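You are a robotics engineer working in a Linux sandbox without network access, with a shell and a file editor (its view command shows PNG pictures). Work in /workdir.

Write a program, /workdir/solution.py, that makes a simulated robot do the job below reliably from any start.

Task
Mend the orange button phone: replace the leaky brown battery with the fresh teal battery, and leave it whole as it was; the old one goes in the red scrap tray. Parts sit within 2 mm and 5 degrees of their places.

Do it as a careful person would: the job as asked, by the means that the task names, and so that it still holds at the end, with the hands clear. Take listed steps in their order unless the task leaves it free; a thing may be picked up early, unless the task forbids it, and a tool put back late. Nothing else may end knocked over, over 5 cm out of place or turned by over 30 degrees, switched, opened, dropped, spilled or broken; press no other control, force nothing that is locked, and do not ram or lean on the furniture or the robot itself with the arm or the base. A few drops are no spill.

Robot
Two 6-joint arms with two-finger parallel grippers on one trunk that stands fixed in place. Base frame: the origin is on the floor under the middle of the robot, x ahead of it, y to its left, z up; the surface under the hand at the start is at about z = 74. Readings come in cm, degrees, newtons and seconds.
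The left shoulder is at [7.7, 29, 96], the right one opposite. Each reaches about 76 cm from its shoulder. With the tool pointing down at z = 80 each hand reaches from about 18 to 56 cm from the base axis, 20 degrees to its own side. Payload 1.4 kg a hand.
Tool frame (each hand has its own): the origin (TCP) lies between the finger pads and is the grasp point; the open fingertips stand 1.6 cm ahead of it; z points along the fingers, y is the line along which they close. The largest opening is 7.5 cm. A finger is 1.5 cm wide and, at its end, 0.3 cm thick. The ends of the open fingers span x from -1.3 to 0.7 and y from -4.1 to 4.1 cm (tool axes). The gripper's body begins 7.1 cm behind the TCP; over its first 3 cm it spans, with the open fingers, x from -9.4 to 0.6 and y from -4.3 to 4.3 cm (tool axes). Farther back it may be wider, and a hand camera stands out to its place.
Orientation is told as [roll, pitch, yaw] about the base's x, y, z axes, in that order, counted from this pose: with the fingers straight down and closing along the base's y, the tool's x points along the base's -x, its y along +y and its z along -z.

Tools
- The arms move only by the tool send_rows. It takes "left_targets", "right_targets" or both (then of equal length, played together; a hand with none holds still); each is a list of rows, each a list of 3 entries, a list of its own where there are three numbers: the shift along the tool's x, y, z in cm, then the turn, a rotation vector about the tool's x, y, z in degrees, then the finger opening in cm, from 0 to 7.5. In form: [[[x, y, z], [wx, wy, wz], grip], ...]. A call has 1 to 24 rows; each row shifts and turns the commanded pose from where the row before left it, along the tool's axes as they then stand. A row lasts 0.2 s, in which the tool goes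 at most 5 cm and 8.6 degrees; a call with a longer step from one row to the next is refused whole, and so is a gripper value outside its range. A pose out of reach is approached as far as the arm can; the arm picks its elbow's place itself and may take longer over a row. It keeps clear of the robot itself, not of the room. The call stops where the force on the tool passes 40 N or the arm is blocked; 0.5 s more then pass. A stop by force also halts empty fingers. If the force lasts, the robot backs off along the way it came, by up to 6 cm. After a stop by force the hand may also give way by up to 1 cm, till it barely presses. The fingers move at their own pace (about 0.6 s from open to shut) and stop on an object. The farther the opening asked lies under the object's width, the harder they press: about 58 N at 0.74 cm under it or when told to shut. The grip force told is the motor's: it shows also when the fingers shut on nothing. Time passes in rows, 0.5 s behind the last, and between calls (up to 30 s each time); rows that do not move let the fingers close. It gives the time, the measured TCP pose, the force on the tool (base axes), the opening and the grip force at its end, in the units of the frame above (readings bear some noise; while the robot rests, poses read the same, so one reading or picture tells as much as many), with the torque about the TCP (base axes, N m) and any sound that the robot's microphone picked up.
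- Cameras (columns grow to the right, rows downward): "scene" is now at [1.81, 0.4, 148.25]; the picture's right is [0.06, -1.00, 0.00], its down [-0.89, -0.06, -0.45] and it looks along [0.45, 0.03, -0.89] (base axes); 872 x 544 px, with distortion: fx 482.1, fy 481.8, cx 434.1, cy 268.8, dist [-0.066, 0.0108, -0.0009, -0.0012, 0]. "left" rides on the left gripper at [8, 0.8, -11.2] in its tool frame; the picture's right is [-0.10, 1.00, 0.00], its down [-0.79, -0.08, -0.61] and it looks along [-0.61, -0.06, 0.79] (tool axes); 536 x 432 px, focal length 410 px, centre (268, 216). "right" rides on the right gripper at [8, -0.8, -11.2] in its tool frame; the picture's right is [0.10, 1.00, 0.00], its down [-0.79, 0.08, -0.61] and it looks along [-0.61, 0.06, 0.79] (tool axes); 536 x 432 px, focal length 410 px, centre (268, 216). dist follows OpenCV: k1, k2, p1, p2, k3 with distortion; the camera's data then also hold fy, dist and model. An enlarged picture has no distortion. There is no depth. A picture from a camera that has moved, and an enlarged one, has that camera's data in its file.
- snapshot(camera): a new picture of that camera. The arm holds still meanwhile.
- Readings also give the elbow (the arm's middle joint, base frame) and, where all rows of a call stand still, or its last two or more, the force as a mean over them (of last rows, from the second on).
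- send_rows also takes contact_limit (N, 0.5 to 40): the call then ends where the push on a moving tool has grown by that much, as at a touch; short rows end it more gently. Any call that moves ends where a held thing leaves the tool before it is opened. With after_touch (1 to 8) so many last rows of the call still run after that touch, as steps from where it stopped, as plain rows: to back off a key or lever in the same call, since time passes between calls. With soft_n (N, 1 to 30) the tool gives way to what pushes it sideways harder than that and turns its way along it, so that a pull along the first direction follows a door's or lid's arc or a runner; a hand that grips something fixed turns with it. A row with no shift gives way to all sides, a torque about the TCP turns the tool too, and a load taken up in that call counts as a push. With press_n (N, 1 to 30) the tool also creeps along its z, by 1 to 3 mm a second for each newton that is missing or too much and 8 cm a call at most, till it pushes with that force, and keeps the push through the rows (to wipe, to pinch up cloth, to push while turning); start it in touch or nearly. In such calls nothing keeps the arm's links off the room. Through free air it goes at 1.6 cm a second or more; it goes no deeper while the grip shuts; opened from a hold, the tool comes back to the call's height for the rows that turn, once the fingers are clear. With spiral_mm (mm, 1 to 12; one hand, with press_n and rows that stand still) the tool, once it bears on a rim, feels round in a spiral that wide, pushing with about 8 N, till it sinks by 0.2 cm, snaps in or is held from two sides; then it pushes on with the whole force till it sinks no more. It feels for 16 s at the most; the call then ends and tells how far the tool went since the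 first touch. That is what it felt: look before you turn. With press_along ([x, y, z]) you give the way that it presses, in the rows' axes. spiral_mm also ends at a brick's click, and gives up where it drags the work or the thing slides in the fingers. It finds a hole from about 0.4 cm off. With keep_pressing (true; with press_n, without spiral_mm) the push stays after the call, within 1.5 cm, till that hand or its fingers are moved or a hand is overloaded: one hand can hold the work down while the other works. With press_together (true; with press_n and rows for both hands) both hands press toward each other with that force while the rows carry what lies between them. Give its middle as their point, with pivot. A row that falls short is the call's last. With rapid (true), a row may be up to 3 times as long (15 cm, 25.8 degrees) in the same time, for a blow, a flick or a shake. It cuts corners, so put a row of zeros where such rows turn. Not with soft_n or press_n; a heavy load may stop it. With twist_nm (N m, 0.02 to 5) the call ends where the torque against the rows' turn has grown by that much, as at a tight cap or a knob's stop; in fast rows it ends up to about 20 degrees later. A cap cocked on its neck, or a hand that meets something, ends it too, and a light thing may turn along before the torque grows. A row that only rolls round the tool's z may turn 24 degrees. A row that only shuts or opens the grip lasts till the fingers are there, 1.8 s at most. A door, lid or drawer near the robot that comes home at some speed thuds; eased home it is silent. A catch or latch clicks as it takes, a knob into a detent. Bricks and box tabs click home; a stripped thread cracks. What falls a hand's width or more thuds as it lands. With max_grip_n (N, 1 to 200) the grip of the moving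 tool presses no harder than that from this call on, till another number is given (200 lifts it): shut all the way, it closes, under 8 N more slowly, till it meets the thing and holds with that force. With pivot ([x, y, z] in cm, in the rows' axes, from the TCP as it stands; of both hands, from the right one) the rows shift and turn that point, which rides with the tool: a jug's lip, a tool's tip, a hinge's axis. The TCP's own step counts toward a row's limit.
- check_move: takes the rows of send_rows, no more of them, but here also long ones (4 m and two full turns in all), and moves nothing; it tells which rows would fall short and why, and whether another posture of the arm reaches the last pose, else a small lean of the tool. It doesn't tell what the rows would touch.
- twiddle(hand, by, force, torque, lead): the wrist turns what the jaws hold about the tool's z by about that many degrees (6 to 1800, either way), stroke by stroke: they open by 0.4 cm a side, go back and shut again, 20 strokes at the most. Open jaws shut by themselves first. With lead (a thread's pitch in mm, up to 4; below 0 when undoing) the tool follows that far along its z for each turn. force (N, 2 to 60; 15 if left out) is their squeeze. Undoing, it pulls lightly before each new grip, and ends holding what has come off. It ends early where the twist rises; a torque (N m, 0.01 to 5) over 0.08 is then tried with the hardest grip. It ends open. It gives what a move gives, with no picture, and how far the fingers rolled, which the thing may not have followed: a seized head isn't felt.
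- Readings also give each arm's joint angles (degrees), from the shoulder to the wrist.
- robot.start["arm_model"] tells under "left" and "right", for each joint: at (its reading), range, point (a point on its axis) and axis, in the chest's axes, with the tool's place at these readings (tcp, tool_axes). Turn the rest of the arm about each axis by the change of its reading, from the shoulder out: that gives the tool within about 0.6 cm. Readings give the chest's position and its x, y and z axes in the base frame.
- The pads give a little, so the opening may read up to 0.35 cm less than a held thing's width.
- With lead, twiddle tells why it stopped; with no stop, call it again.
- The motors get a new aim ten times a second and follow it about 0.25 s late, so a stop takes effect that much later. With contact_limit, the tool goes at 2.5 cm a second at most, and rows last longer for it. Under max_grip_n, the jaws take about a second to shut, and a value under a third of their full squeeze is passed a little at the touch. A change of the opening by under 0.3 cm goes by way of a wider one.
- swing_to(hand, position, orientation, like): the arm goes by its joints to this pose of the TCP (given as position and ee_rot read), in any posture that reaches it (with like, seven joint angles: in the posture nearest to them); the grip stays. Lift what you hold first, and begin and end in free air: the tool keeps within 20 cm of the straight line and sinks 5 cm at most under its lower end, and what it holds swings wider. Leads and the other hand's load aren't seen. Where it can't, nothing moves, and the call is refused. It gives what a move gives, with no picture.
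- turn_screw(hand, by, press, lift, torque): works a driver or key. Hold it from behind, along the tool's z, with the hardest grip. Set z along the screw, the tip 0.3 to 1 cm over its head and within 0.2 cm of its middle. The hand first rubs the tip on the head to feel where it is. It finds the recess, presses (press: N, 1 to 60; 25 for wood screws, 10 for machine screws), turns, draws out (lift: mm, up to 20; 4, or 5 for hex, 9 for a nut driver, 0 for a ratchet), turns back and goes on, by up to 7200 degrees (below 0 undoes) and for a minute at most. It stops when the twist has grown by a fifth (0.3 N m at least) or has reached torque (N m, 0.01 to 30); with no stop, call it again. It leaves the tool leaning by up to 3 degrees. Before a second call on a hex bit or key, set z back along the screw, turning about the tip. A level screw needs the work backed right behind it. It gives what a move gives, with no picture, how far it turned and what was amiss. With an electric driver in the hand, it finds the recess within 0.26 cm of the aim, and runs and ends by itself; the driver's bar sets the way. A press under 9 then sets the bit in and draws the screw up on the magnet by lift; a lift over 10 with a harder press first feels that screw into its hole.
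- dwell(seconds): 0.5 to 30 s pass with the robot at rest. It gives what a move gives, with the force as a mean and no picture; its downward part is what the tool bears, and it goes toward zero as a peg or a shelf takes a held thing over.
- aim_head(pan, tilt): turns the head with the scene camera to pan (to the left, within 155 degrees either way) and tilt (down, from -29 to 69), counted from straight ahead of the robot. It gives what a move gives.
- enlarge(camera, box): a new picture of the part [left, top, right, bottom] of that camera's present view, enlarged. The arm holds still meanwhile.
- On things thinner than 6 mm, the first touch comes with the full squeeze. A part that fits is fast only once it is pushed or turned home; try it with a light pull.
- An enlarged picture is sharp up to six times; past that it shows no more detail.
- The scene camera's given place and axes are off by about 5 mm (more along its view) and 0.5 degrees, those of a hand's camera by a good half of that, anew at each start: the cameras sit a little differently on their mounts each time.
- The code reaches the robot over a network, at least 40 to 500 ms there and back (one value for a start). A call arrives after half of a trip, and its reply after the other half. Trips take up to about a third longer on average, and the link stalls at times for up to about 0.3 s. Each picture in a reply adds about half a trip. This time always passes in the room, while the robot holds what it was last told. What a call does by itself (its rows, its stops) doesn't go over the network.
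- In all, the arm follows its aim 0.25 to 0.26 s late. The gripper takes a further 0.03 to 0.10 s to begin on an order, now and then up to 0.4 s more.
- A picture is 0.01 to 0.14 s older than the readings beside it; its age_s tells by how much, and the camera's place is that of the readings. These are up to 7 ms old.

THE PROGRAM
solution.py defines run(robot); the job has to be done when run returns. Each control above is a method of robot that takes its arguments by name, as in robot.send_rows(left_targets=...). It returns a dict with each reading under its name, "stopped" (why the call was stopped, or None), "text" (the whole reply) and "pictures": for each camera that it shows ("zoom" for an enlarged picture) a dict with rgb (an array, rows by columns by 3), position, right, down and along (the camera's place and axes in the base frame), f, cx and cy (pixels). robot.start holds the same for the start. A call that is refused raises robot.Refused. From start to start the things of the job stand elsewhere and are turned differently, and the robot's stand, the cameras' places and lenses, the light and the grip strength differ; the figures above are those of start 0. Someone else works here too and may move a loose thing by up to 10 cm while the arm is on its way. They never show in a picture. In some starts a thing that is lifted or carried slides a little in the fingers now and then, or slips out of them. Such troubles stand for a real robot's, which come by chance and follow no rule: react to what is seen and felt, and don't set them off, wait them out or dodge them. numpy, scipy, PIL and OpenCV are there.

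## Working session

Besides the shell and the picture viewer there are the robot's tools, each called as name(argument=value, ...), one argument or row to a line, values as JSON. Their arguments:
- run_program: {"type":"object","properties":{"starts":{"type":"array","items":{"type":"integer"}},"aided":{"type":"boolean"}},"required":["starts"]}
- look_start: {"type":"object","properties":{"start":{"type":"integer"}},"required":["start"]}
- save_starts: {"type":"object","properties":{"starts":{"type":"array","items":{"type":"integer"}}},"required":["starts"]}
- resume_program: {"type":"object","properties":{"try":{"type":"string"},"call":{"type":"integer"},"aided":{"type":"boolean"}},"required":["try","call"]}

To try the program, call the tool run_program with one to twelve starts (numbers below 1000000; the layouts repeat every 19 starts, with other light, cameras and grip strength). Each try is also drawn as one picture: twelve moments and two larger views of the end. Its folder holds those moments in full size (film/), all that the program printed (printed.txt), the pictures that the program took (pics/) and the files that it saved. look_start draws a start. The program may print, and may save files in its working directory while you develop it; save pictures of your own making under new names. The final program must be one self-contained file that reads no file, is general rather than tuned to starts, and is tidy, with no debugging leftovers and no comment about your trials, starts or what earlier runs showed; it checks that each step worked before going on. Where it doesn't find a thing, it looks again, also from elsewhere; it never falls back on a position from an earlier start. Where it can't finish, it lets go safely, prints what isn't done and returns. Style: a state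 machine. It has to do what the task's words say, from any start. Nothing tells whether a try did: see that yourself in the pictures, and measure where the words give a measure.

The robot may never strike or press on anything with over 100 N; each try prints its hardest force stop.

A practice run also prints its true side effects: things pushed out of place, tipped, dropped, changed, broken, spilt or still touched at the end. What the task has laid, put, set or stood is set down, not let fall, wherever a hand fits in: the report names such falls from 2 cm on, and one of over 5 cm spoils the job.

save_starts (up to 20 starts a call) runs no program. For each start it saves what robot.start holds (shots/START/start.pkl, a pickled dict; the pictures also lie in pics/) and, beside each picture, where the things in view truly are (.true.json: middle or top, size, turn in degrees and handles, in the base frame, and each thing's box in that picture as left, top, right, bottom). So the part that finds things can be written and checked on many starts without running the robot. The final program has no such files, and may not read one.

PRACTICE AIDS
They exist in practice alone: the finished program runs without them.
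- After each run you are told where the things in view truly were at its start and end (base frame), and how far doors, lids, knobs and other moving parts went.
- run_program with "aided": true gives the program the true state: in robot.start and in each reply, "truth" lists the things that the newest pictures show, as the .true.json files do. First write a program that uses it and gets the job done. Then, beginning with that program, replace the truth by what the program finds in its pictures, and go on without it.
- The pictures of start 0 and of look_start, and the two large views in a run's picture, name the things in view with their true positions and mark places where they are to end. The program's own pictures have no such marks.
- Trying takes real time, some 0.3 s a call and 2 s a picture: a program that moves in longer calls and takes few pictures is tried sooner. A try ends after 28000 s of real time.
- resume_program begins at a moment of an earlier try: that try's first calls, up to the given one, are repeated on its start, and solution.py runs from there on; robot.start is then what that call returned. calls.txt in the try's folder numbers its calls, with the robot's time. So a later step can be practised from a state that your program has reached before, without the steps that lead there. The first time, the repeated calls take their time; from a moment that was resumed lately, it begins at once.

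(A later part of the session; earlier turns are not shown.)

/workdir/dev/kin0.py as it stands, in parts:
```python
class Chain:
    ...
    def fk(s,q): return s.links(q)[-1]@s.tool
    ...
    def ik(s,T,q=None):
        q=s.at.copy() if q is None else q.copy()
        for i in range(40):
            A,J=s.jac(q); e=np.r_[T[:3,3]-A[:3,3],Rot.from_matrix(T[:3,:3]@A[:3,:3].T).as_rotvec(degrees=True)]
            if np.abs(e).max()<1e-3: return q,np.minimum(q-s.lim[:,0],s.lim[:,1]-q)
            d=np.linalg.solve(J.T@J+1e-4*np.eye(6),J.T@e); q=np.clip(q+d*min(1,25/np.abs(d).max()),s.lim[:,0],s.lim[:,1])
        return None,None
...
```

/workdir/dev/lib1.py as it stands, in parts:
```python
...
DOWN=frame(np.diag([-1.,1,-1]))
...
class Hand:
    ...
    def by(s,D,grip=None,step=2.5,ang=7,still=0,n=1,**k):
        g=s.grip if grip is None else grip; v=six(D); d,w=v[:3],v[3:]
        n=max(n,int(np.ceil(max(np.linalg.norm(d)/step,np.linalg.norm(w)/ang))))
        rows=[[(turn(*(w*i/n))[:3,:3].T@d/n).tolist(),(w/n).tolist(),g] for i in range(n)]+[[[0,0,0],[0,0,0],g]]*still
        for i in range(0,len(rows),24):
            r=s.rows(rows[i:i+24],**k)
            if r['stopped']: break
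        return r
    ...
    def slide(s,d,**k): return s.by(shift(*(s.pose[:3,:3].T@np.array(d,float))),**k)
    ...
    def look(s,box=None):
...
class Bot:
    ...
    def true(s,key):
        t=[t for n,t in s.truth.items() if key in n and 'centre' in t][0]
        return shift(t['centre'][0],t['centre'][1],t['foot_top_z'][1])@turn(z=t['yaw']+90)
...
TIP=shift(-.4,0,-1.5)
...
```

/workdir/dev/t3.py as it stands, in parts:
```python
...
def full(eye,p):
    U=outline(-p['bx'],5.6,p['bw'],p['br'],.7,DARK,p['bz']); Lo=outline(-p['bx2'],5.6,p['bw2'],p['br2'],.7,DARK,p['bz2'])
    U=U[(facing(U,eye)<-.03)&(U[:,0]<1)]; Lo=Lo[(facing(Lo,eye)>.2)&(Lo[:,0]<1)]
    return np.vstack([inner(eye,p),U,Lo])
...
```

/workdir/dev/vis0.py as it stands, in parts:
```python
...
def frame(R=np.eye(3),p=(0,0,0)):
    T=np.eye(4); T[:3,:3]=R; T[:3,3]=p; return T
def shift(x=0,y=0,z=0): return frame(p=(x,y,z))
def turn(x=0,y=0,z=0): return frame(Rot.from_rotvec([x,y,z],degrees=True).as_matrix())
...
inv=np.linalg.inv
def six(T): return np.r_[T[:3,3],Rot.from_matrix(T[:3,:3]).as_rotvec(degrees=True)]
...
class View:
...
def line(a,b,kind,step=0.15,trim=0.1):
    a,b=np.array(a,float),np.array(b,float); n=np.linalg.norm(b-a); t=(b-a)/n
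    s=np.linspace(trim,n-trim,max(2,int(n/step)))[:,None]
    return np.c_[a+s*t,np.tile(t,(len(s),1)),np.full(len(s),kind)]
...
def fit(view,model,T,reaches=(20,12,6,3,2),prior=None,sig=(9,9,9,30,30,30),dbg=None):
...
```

View /workdir/v/m.jpg

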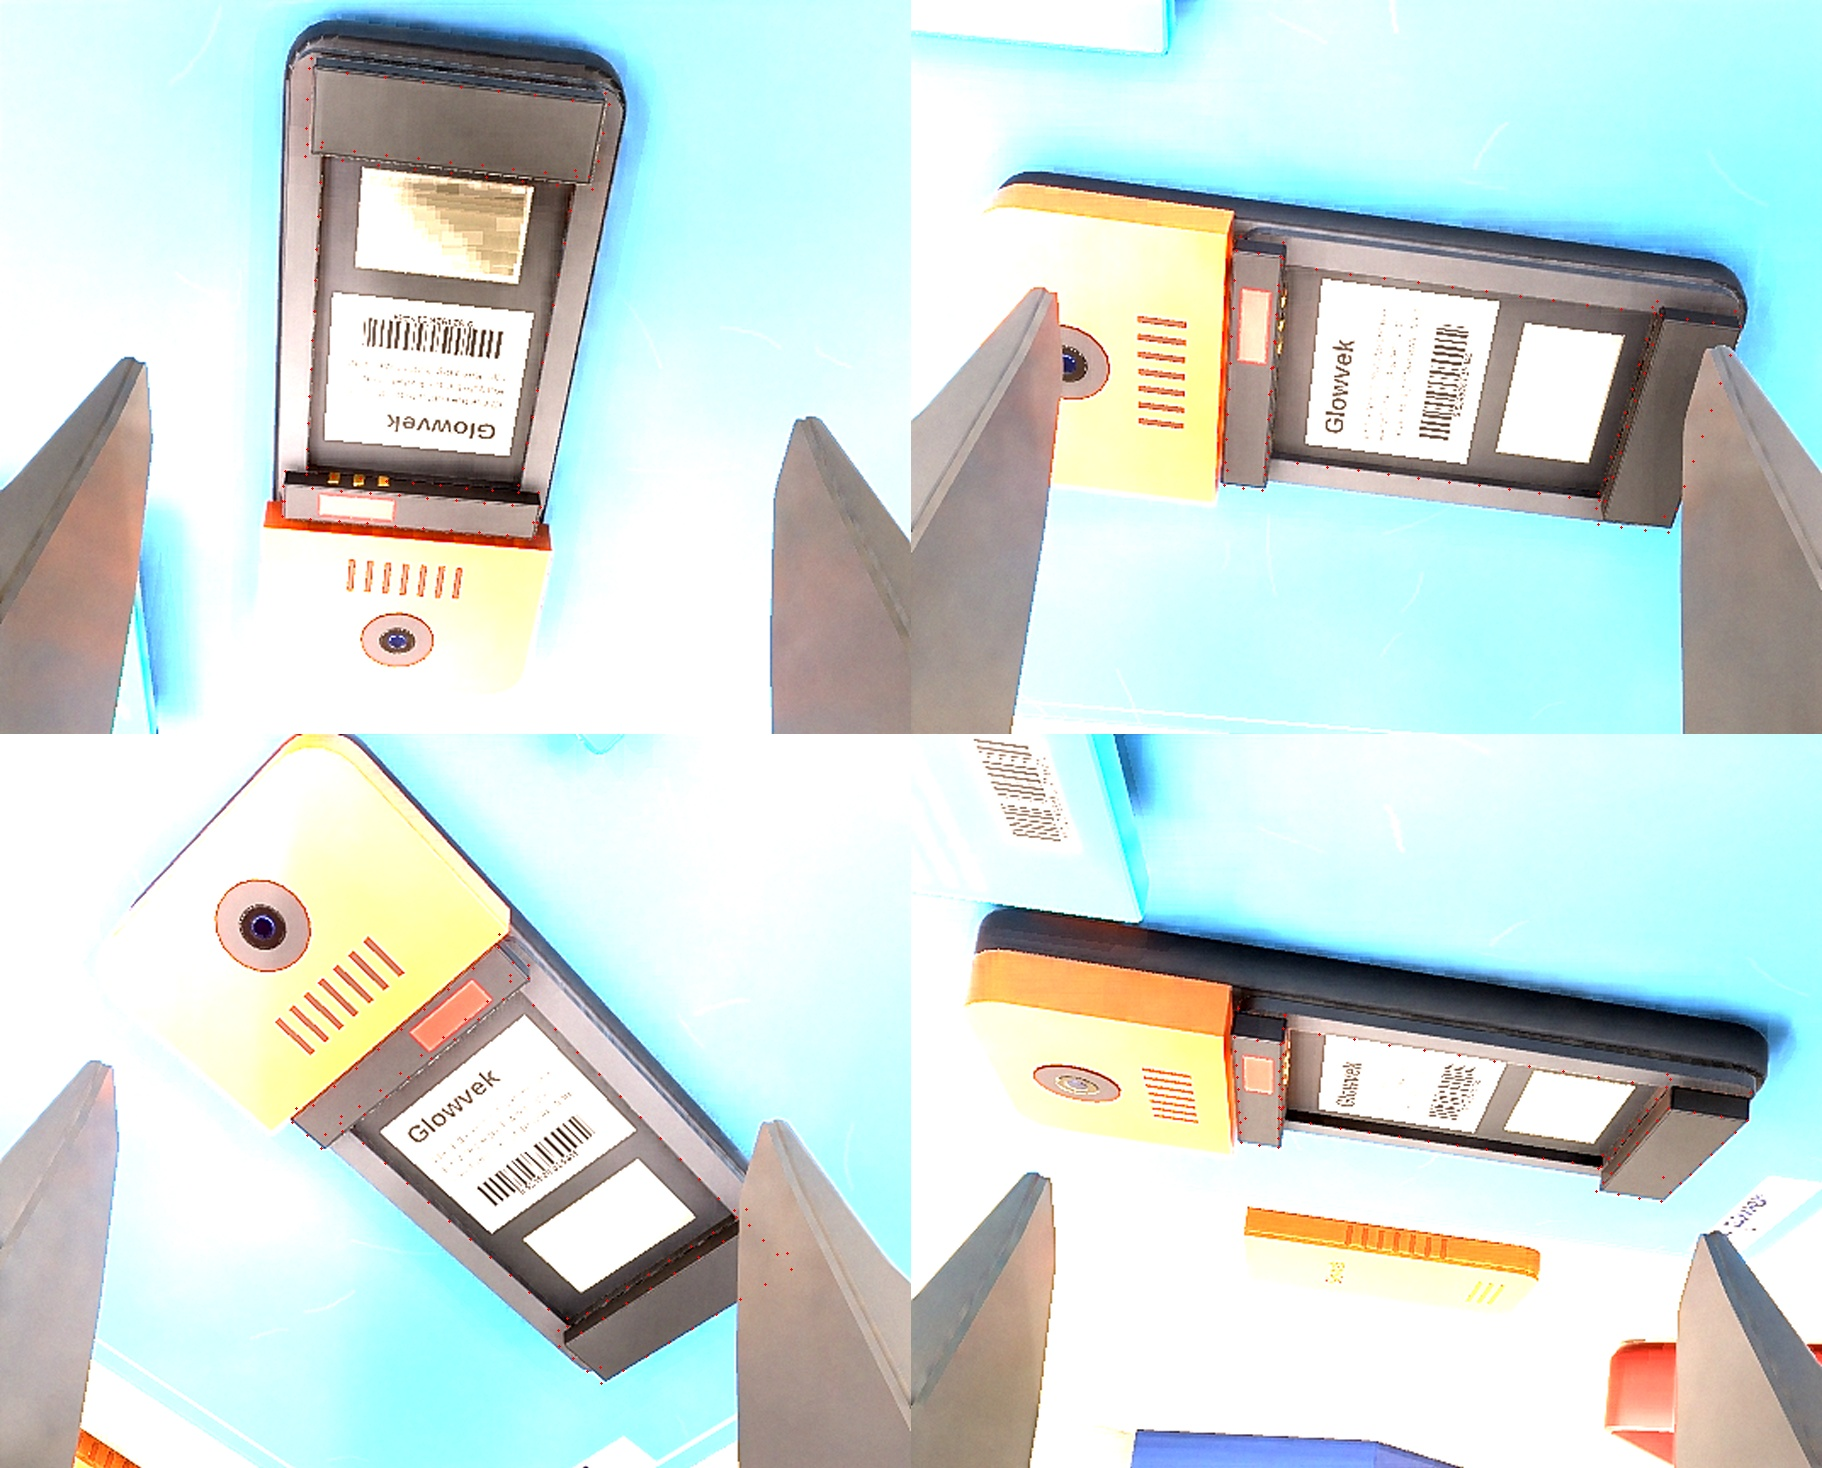

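```bash
cd /workdir; cat > dev/e9.py <<'EOF'
def run(robot):
    b=Bot(robot); R=b.R; s=robot.start
    ch=Chain(s['arm_model']['right'],frame(np.array(s['chest axes']).T,s['chest position']))
    P=b.true('phone')
    b.L.slide([-3,18,0])
    cmd=R.pose
    def go(T,**k):
        nonlocal cmd
        R.by(inv(cmd)@T,**k); cmd=T
    go(P@shift(-2.5,0,2)@turn(y=-12)@DOWN@TIP)
    P,q=fit(R.look(),phone_closed,P,reaches=(40,30,20,12,6,3,2)); print(six(P),q)
    q0,_=ch.ik(cmd); rng=np.random.default_rng(0); log=[]
    scale=np.array([1,1,1,1.6,1.6,2.])
    seq=np.r_[np.arange(.15,1.21,.15),np.arange(1.05,-1.21,-.15),np.arange(-1.05,.01,.15)]
    Q=[q0+scale*np.array([1,-1,1,1,1,-1])*a for a in seq]
    d=np.zeros(6)
    for i in range(30):
        d=np.clip(d*.8+rng.normal(0,.55,6),-1.3,1.3); Q.append(q0+scale*d)
    for q in Q:
        go(ch.fk(q)); v=R.look(); P,_=fit(v,phone_closed,P,reaches=(12,6,3,2))
        pic=b.pics[-1][0]
        log.append((q,R.pose,View(pic).pose,inv(P)@R.pose,b.r['right_joint angles'],R.force))
    pickle.dump((log,s['arm_model'],s['chest axes'],s['chest position']),open('log.pkl','wb'))
EOF
cat dev/vis0.py dev/kin0.py dev/lib1.py dev/e9.py > solution.py
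```

```text
(no output)
```

run_program(
  starts=[0,3,5],
  aided=true,
)

```text
start 0: the program ran to its end; ended at 64 s after 127 calls; force stops 0; side effects: none; picture: runs/011_start0/film.png
truly, at the start (base frame, cm): orange button phone middle [37.4, -5.7, 75.3], turned -124.0 degrees; fresh teal battery middle [38.5, -13.6, 75.6], turned -122.0 degrees; orange battery cover middle [35.9, -4.7, 75.7], turned -124.0 degrees; scrap top [33.9, 23.1, 74.4], turned -90.0 degrees; red scrap tray middle [33.9, 23.1, 75.5], turned -90.0 degrees; blue repair pad middle [39.2, -6.7, 74.6], turned -122.0 degrees; battery leaflet middle [71.4, -16.7, 87.3], turned -77.0 degrees
truly, at the end (base frame, cm): orange button phone middle [37.4, -5.7, 75.3], turned -124.0 degrees; fresh teal battery middle [38.5, -13.6, 75.6], turned -122.0 degrees; orange battery cover middle [35.9, -4.7, 75.7], turned -124.0 degrees; scrap top [33.9, 23.1, 74.4], turned -90.0 degrees; blue repair pad middle [39.2, -6.7, 74.6], turned -122.0 degrees; red scrap tray middle [33.9, 23.1, 75.5], turned -90.0 degrees; battery leaflet middle [71.4, -16.7, 87.3], turned -77.0 degrees
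calib left [ 0.    0.05  0.21 -0.1  -0.07  0.07] 0.9841269841269841
calib right [ 0.4  -0.22 -0.1  -0.1  -0.1   0.03] 1.0
[ 37.45  -6.25  75.8   -0.93   2.12 -35.44] 1.0

start 3: the program ran to its end; ended at 81 s after 127 calls; force stops 0; side effects: none; picture: runs/011_start3/film.png
truly, at the start (base frame, cm): orange button phone middle [38.1, -11.9, 75.3], turned -75.0 degrees; fresh teal battery middle [39.3, -17.6, 75.6], turned -72.0 degrees; orange battery cover middle [36.4, -12.4, 75.7], turned -75.0 degrees; scrap top [37.7, 18.1, 74.4], turned -111.0 degrees; red scrap tray middle [37.7, 18.1, 75.5], turned -111.0 degrees; blue repair pad middle [34.5, -12.6, 74.6], turned -72.0 degrees; battery leaflet middle [63.7, -12.1, 87.3], turned -87.0 degrees
truly, at the end (base frame, cm): orange button phone middle [38.1, -11.9, 75.3], turned -75.0 degrees; fresh teal battery middle [39.3, -17.6, 75.6], turned -72.0 degrees; orange battery cover middle [36.4, -12.4, 75.7], turned -75.0 degrees; scrap top [37.7, 18.1, 74.4], turned -111.0 degrees; blue repair pad middle [34.5, -12.6, 74.6], turned -72.0 degrees; red scrap tray middle [37.7, 18.1, 75.5], turned -111.0 degrees; battery leaflet middle [63.7, -12.1, 87.3], turned -87.0 degrees
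calib left [ 0.08  0.37 -0.17 -0.12  0.02  0.12] 0.9105691056910569
calib right [-0.01  0.02  0.24  0.13 -0.05 -0.09] 1.0
[ 38.11 -10.81  76.39   3.42  -1.48  13.49] 0.9924812030075187

start 5: the program ran to its end; ended at 68 s after 127 calls; force stops 0; side effects: none; picture: runs/011_start5/film.png
truly, at the start (base frame, cm): orange button phone middle [42.8, -4.7, 75.3], turned -71.0 degrees; fresh teal battery middle [47.5, -12.9, 75.6], turned -59.0 degrees; orange battery cover middle [41.1, -5.3, 75.7], turned -71.0 degrees; blue repair pad middle [41.7, -9.1, 74.6], turned -59.0 degrees; red scrap tray middle [48.6, 25.4, 75.5], turned -63.0 degrees
truly, at the end (base frame, cm): orange button phone middle [42.8, -4.7, 75.3], turned -71.0 degrees; fresh teal battery middle [47.5, -12.9, 75.6], turned -59.0 degrees; orange battery cover middle [41.1, -5.3, 75.7], turned -71.0 degrees; scrap top [48.6, 25.4, 74.4], turned -63.0 degrees; blue repair pad middle [41.7, -9.1, 74.6], turned -59.0 degrees; red scrap tray middle [48.6, 25.4, 75.5], turned -63.0 degrees; battery leaflet middle [74.7, 4.0, 87.3], turned -92.0 degrees
calib left [ 0.29 -0.07 -0.12 -0.1  -0.09  0.04] 0.952
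calib right [-0.53  0.61  0.39 -0.01 -0.03  0.01] 1.0
[42.79 -4.88 75.88 -0.03  1.84 19.77] 0.9774436090225563
```

```bash
cd /workdir; cat > dev/t5.py <<'EOF'
import sys,glob
exec(open('dev/vis0.py').read()); exec(open('dev/kin0.py').read()); exec(open('dev/lib1.py').read())
try:
    import matplotlib; matplotlib.use('Agg'); import matplotlib.pyplot as plt
except Exception as e: print(e); plt=None
img=np.full((3*420,6*320,3),255,'u1')
for r,f in enumerate(sorted(glob.glob('runs/01[123]*/log.pkl'))):
    log,am,ca,cp=pickle.load(open(f,'rb')); ch=Chain(am['right'],frame(np.array(ca).T,cp))
    Qc=np.array([l[0] for l in log]); Qr=np.array([ch.ik(l[1],l[0])[0] for l in log])
    Pm=log[0][1]@inv(log[0][3]); Qs=np.array([ch.ik(Pm@l[3],l[0])[0] for l in log])
    Qj=np.array([l[4] for l in log])[:,[0,1,3,4,5,6]]
    print(f,Qc[0],(Qr-Qj).mean(0),(Qr-Qj).std(0))
    for j in range(6):
        o=np.array([j*320+160,r*420+210]); sc=70 if j>2 else 110
        px=lambda a,b:(int(o[0]+a*sc),int(o[1]-b*sc))
        cv2.line(img,px(-1.3,-1.3),px(1.3,1.3),(200,200,200),1)
        c=Qc[:,j]-Qc[31,j]
        for Q,col in((Qr,(255,0,0)),(Qs,(0,0,255))):
            y=Q[:,j]-Qc[31,j]
            for i in range(1,32): cv2.line(img,px(c[i-1],y[i-1]),px(c[i],y[i]),col,1); cv2.circle(img,px(c[i],y[i]),2,col,-1)
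        y=Qr[:,j]-Qc[31,j]
        for i in range(32,len(c)): cv2.circle(img,px(c[i],y[i]),3,(0,160,0) if y[i]-y[i-1]>.1 else ((0,160,255) if y[i]-y[i-1]<-.1 else (150,150,150)),-1)
cv2.imwrite('v/m.jpg',img)
EOF
python3 dev/t5.py
```

```text
No module named 'matplotlib'
runs/011_start0/log.pkl [ 40.08  35.43 100.05  41.39 101.76  73.26] [ 0.01  0.04 -0.04 -0.    0.01 -0.01] [0.04 0.04 0.06 0.06 0.04 0.04]
runs/011_start3/log.pkl [ 30.24  26.7  114.9   27.03  93.34  14.46] [ 0.04  0.01 -0.02 -0.01 -0.    0.03] [0.04 0.04 0.06 0.06 0.05 0.04]
runs/011_start5/log.pkl [35.22 41.04 90.57 37.08 93.54 15.41] [-0.01  0.06 -0.1   0.04 -0.01 -0.02] [0.03 0.04 0.06 0.05 0.04 0.05]
```

View /workdir/v/m.jpg

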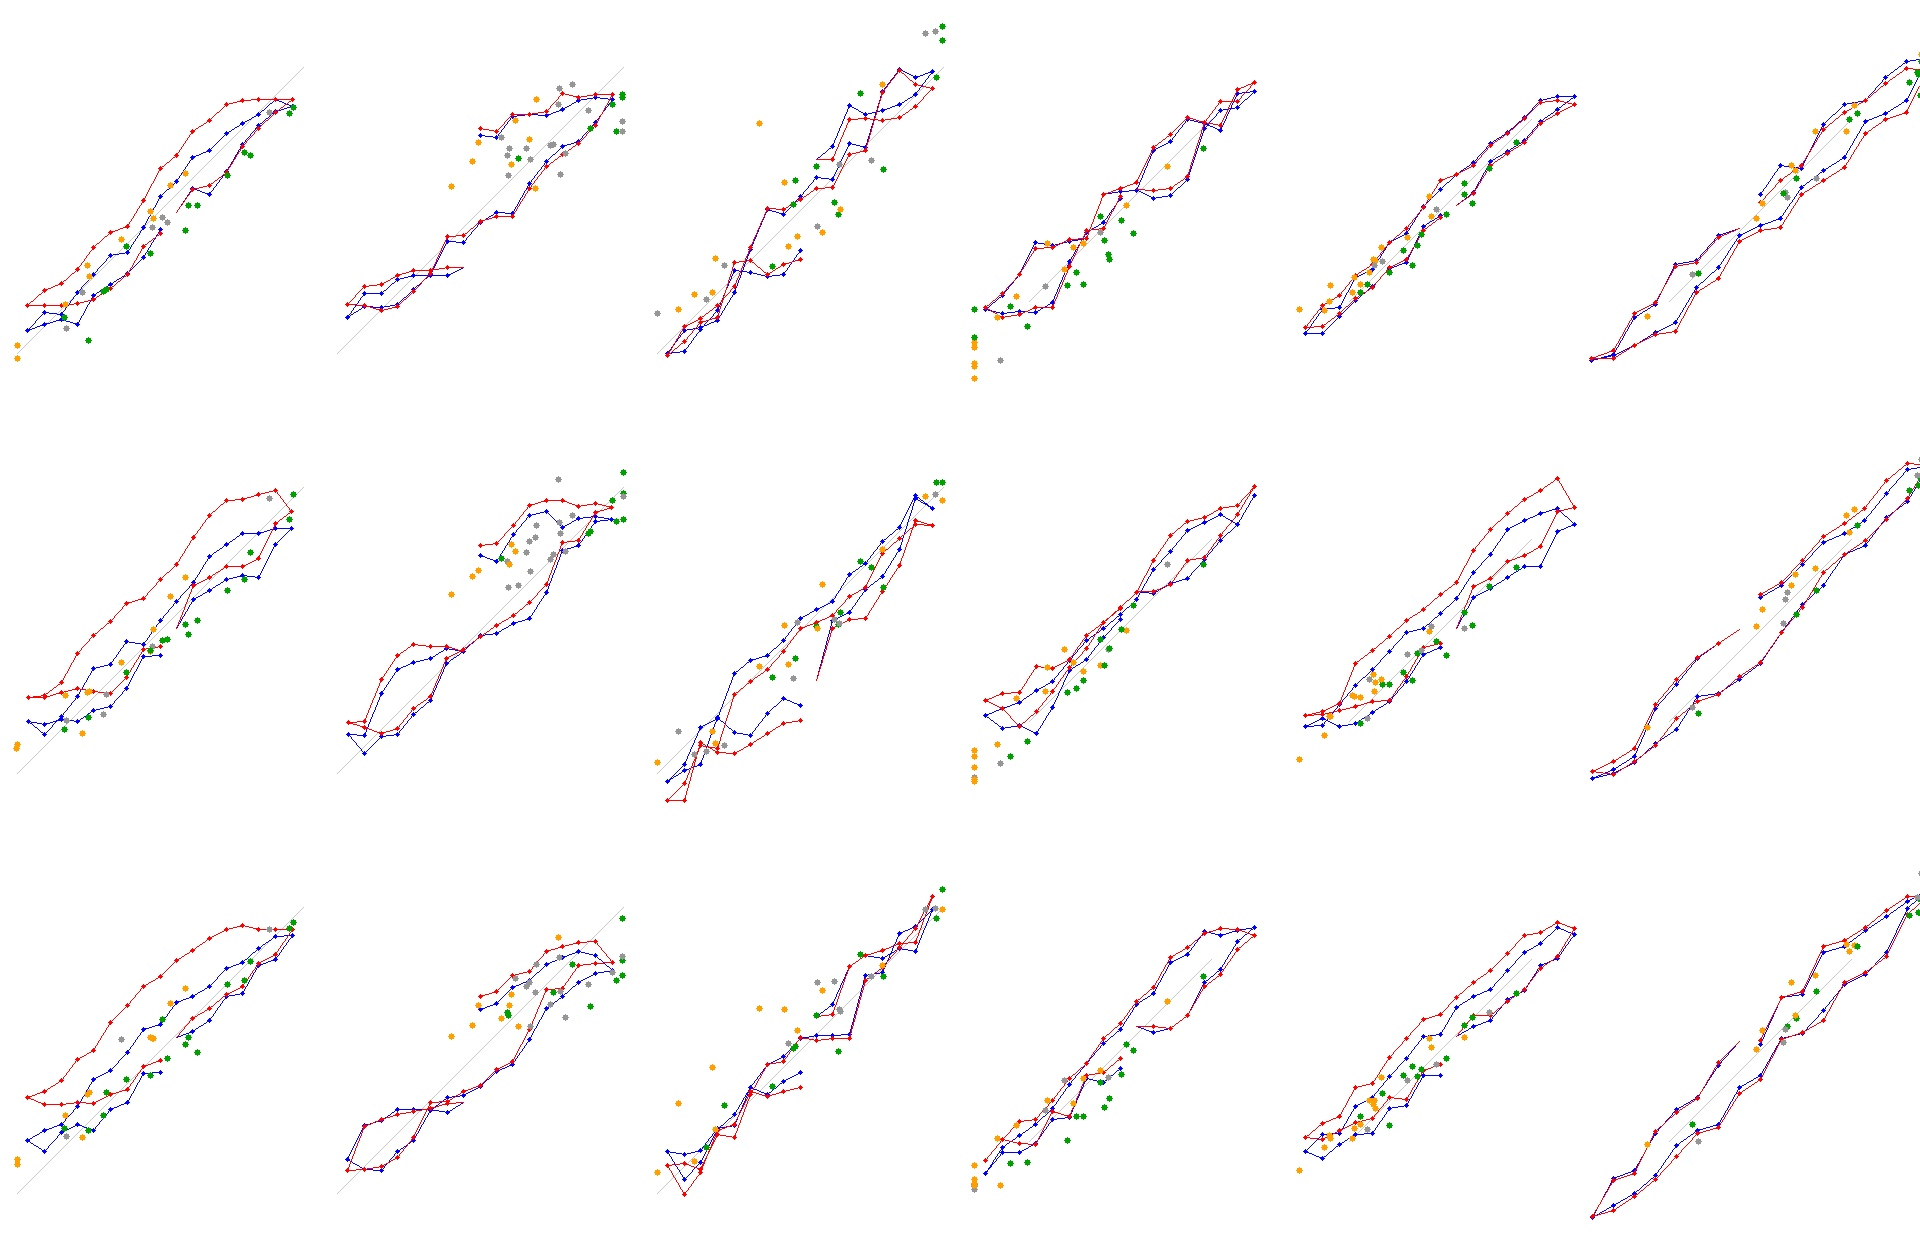

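```bash
cd /workdir; ls; ls dev; cat dev/vis0.py
```

```text
dev
pics
runs
shots
solution.py
start0
v
bundle.py
dev
e1.py
e2.py
e3.py
e4.py
e5.py
e6.py
e7.py
e8.py
e9.py
fing1.py
fing2.py
kin0.py
last.sh
lib0.py
lib1.py
mont.py
p1.py
p2.py
shots
t1.py
t2.py
t3.py
t4.py
t5.py
vis0.py
import numpy as np, cv2
from scipy.spatial.transform import Rotation as Rot
from scipy import ndimage as ni
def frame(R=np.eye(3),p=(0,0,0)):
    T=np.eye(4); T[:3,:3]=R; T[:3,3]=p; return T
def shift(x=0,y=0,z=0): return frame(p=(x,y,z))
def turn(x=0,y=0,z=0): return frame(Rot.from_rotvec([x,y,z],degrees=True).as_matrix())
def apply(T,P): return np.asarray(P)@T[:3,:3].T+T[:3,3]
inv=np.linalg.inv
def six(T): return np.r_[T[:3,3],Rot.from_matrix(T[:3,:3]).as_rotvec(degrees=True)]
def unsix(v): return frame(Rot.from_rotvec(v[3:],degrees=True).as_matrix(),v[:3])
class View:
    def __init__(s,pic,pose=None):
        s.rgb=pic['rgb'].astype(np.float32); s.f=pic['f']; s.c=np.array([pic['cx'],pic['cy']])-0.5
        if pose is None:
            pose=frame(Rot.from_matrix(np.array([pic['right'],pic['down'],pic['along']]).T).as_matrix(),pic['position'])
        s.pose=pose; s.hidden=np.zeros(s.rgb.shape[:2],bool)
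    def project(s,P):
        c=apply(inv(s.pose),P); return s.c+s.f*c[...,:2]/c[...,2:]
    def sample(s,uv):
        return cv2.remap(s.rgb,uv[...,0].astype('f4'),uv[...,1].astype('f4'),cv2.INTER_LINEAR,borderMode=cv2.BORDER_REPLICATE)
    def on_plane(s,uv,T):
        C=inv(T)@s.pose; d=np.c_[(np.asarray(uv,float).reshape(-1,2)-s.c)/s.f,np.ones(np.size(uv)//2)]@C[:3,:3].T
        return C[:3,3]-d*(C[2,3]/d[:,2:])
    def rectify(s,T,xr,yr,res):
        X,Y=np.meshgrid(np.arange(xr[0],xr[1],res),np.arange(yr[1],yr[0],-res))
        return s.sample(s.project(apply(T,np.stack([X,Y,0*X],-1))))
ORANGE,DARK,TEAL,LINE,BRIGHT=range(5)
def feature(rgb,kind):
    L=np.log(rgb+12)
    if kind==ORANGE: return L[...,0]-L[...,2]
    if kind==TEAL: return 2*(L[...,1]-L[...,2])+0.7*(L[...,1]-L[...,0])
    if kind==BRIGHT: return 2*np.log(rgb.sum(-1)+36)
    return -2*np.log(rgb.sum(-1)+36)
def line(a,b,kind,step=0.15,trim=0.1):
    a,b=np.array(a,float),np.array(b,float); n=np.linalg.norm(b-a); t=(b-a)/n
    s=np.linspace(trim,n-trim,max(2,int(n/step)))[:,None]
    return np.c_[a+s*t,np.tile(t,(len(s),1)),np.full(len(s),kind)]
def arc(c,r,a0,a1,kind,step=0.15):
    n=max(2,int(np.radians(abs(a1-a0))*r/step)); a=np.radians(a0+(a1-a0)*(np.arange(n)+.5)/n); sg=np.sign(a1-a0)
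    return np.c_[c[0]+r*np.cos(a),c[1]+r*np.sin(a),np.full(n,c[2]),-sg*np.sin(a),sg*np.cos(a),np.zeros(n),np.full(n,kind)]
def outline(x0,x1,hw,r0,r1,kind,z=0):
    E=[line((x0+r0,-hw,z),(x1-r1,-hw,z),kind),line((x1,-hw+r1,z),(x1,hw-r1,z),kind),line((x1-r1,hw,z),(x0+r0,hw,z),kind),line((x0,hw-r0,z),(x0,-hw+r0,z),kind)]
    if r1>.2: E+=[arc((x1-r1,-hw+r1,z),r1,-90,0,kind),arc((x1-r1,hw-r1,z),r1,0,90,kind)]
    if r0>.2: E+=[arc((x0+r0,hw-r0,z),r0,90,180,kind),arc((x0+r0,-hw+r0,z),r0,180,270,kind)]
    return np.vstack(E)
def facing(E,eye):
    out=np.c_[E[:,4],-E[:,3],0*E[:,3]]; d=eye-E[:,:3]
    return (out*d).sum(1)/np.linalg.norm(d,axis=1)
def prism(E,eye,depth):
    E=E.copy(); E[facing(E,eye)>0,2]-=depth; return E
def measure(view,E,T,reach):
    uv=view.project(apply(T,E[:,:3])); t=view.project(apply(T,E[:,:3]+0.01*E[:,3:6]))-uv
    t/=np.linalg.norm(t,axis=1,keepdims=True); n=np.c_[-t[:,1],t[:,0]]
    s=np.arange(-reach-3,reach+3.01,0.5)
    grid=uv[:,None]+s[None,:,None]*n[:,None]
    prof=sum(view.sample(grid+k*t[:,None]) for k in(-1.5,0,1.5))/3
    F=np.zeros(prof.shape[:2])
    for k in np.unique(E[:,6]): F[E[:,6]==k]=feature(prof[E[:,6]==k],k)
    isline=E[:,6]==LINE
    G=np.where(isline[:,None],F[:,6:-6]-np.maximum(F[:,1:-11],F[:,11:-1]),F[:,3:-9]-F[:,9:-3])
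    G=ni.gaussian_filter1d(G,1,axis=1)
    best=np.argmax(G*(1-0.4*(s[6:-6]/reach)**2),1); rows=np.arange(len(E)); strength=G[rows,best]
    win=prof[rows[:,None],best[:,None]+np.arange(13)]
    axis=win[:,:2].mean(1)-win[:,-2:].mean(1); lev=np.einsum('nkc,nc->nk',win,axis)
    slope=np.clip(lev[:,:-1]-lev[:,1:],0,None)**2+1e-9
    fine=(slope*(np.arange(12)-5.5)).sum(1)/slope.sum(1)
    lum=win.sum(2); dip=np.clip(np.minimum(lum[:,:2].mean(1),lum[:,-2:].mean(1))[:,None]-lum,0,None)**2+1e-9
    fine=np.where(isline,(dip*(np.arange(13)-6)).sum(1)/dip.sum(1),fine)
    hit=uv+(s[6+best]+0.5*fine)[:,None]*n
    h,w=view.hidden.shape; ij=np.round(uv).astype(int)
    seen=(ij>=4).all(1)&(ij[:,0]<w-4)&(ij[:,1]<h-4)
    seen[seen]=~view.hidden[ij[seen,1],ij[seen,0]]
    return hit,n,seen,seen&(strength>0.15)
def fit(view,model,T,reaches=(20,12,6,3,2),prior=None,sig=(9,9,9,30,30,30),dbg=None):
    P0=T if prior is None else prior; W=1/np.array(sig,float)
    for reach in reaches:
        E=model(apply(inv(T),view.pose[:3,3]))
        hit,n,seen,ok=measure(view,E,T,reach)
        def res(T): return ((view.project(apply(T,E[:,:3]))-hit)*n).sum(1)
        for it in range(4):
            r=res(T); J=np.stack([(res(T@unsix(1e-3*e))-r)/1e-3 for e in np.eye(6)],1)
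            w=ok/(1+(r/max(0.5,reach*0.5*0.6**it))**2)
            H=J.T@(w[:,None]*J)+np.diag(W**2)*4
            T=T@unsix(-np.linalg.solve(H,J.T@(w*r)+4*W**2*six(inv(P0)@T)))
    r=res(T); good=ok&(abs(r)<1.0)
    if dbg is not None: dbg.update(E=E,r=r,ok=ok,seen=seen,hit=hit,good=good,sd=np.sqrt(np.diag(inv(H))))
    return T,good.sum()/max(1,seen.sum())
def overlay(view,T,d,k=2):
    im=cv2.resize(view.rgb[:,:,::-1].astype('u1'),None,fx=k,fy=k,interpolation=cv2.INTER_CUBIC)
    uv=view.project(apply(T,d['E'][:,:3]))
    for p,g,s in zip(uv,d['good'],d['seen']):
        if np.all(np.abs(p)<3000): cv2.circle(im,tuple(np.round((p+.5)*k-.5).astype(int).tolist()),1,(0,255,0) if g else ((0,0,255) if s else (255,0,255)),-1)
    return im
```

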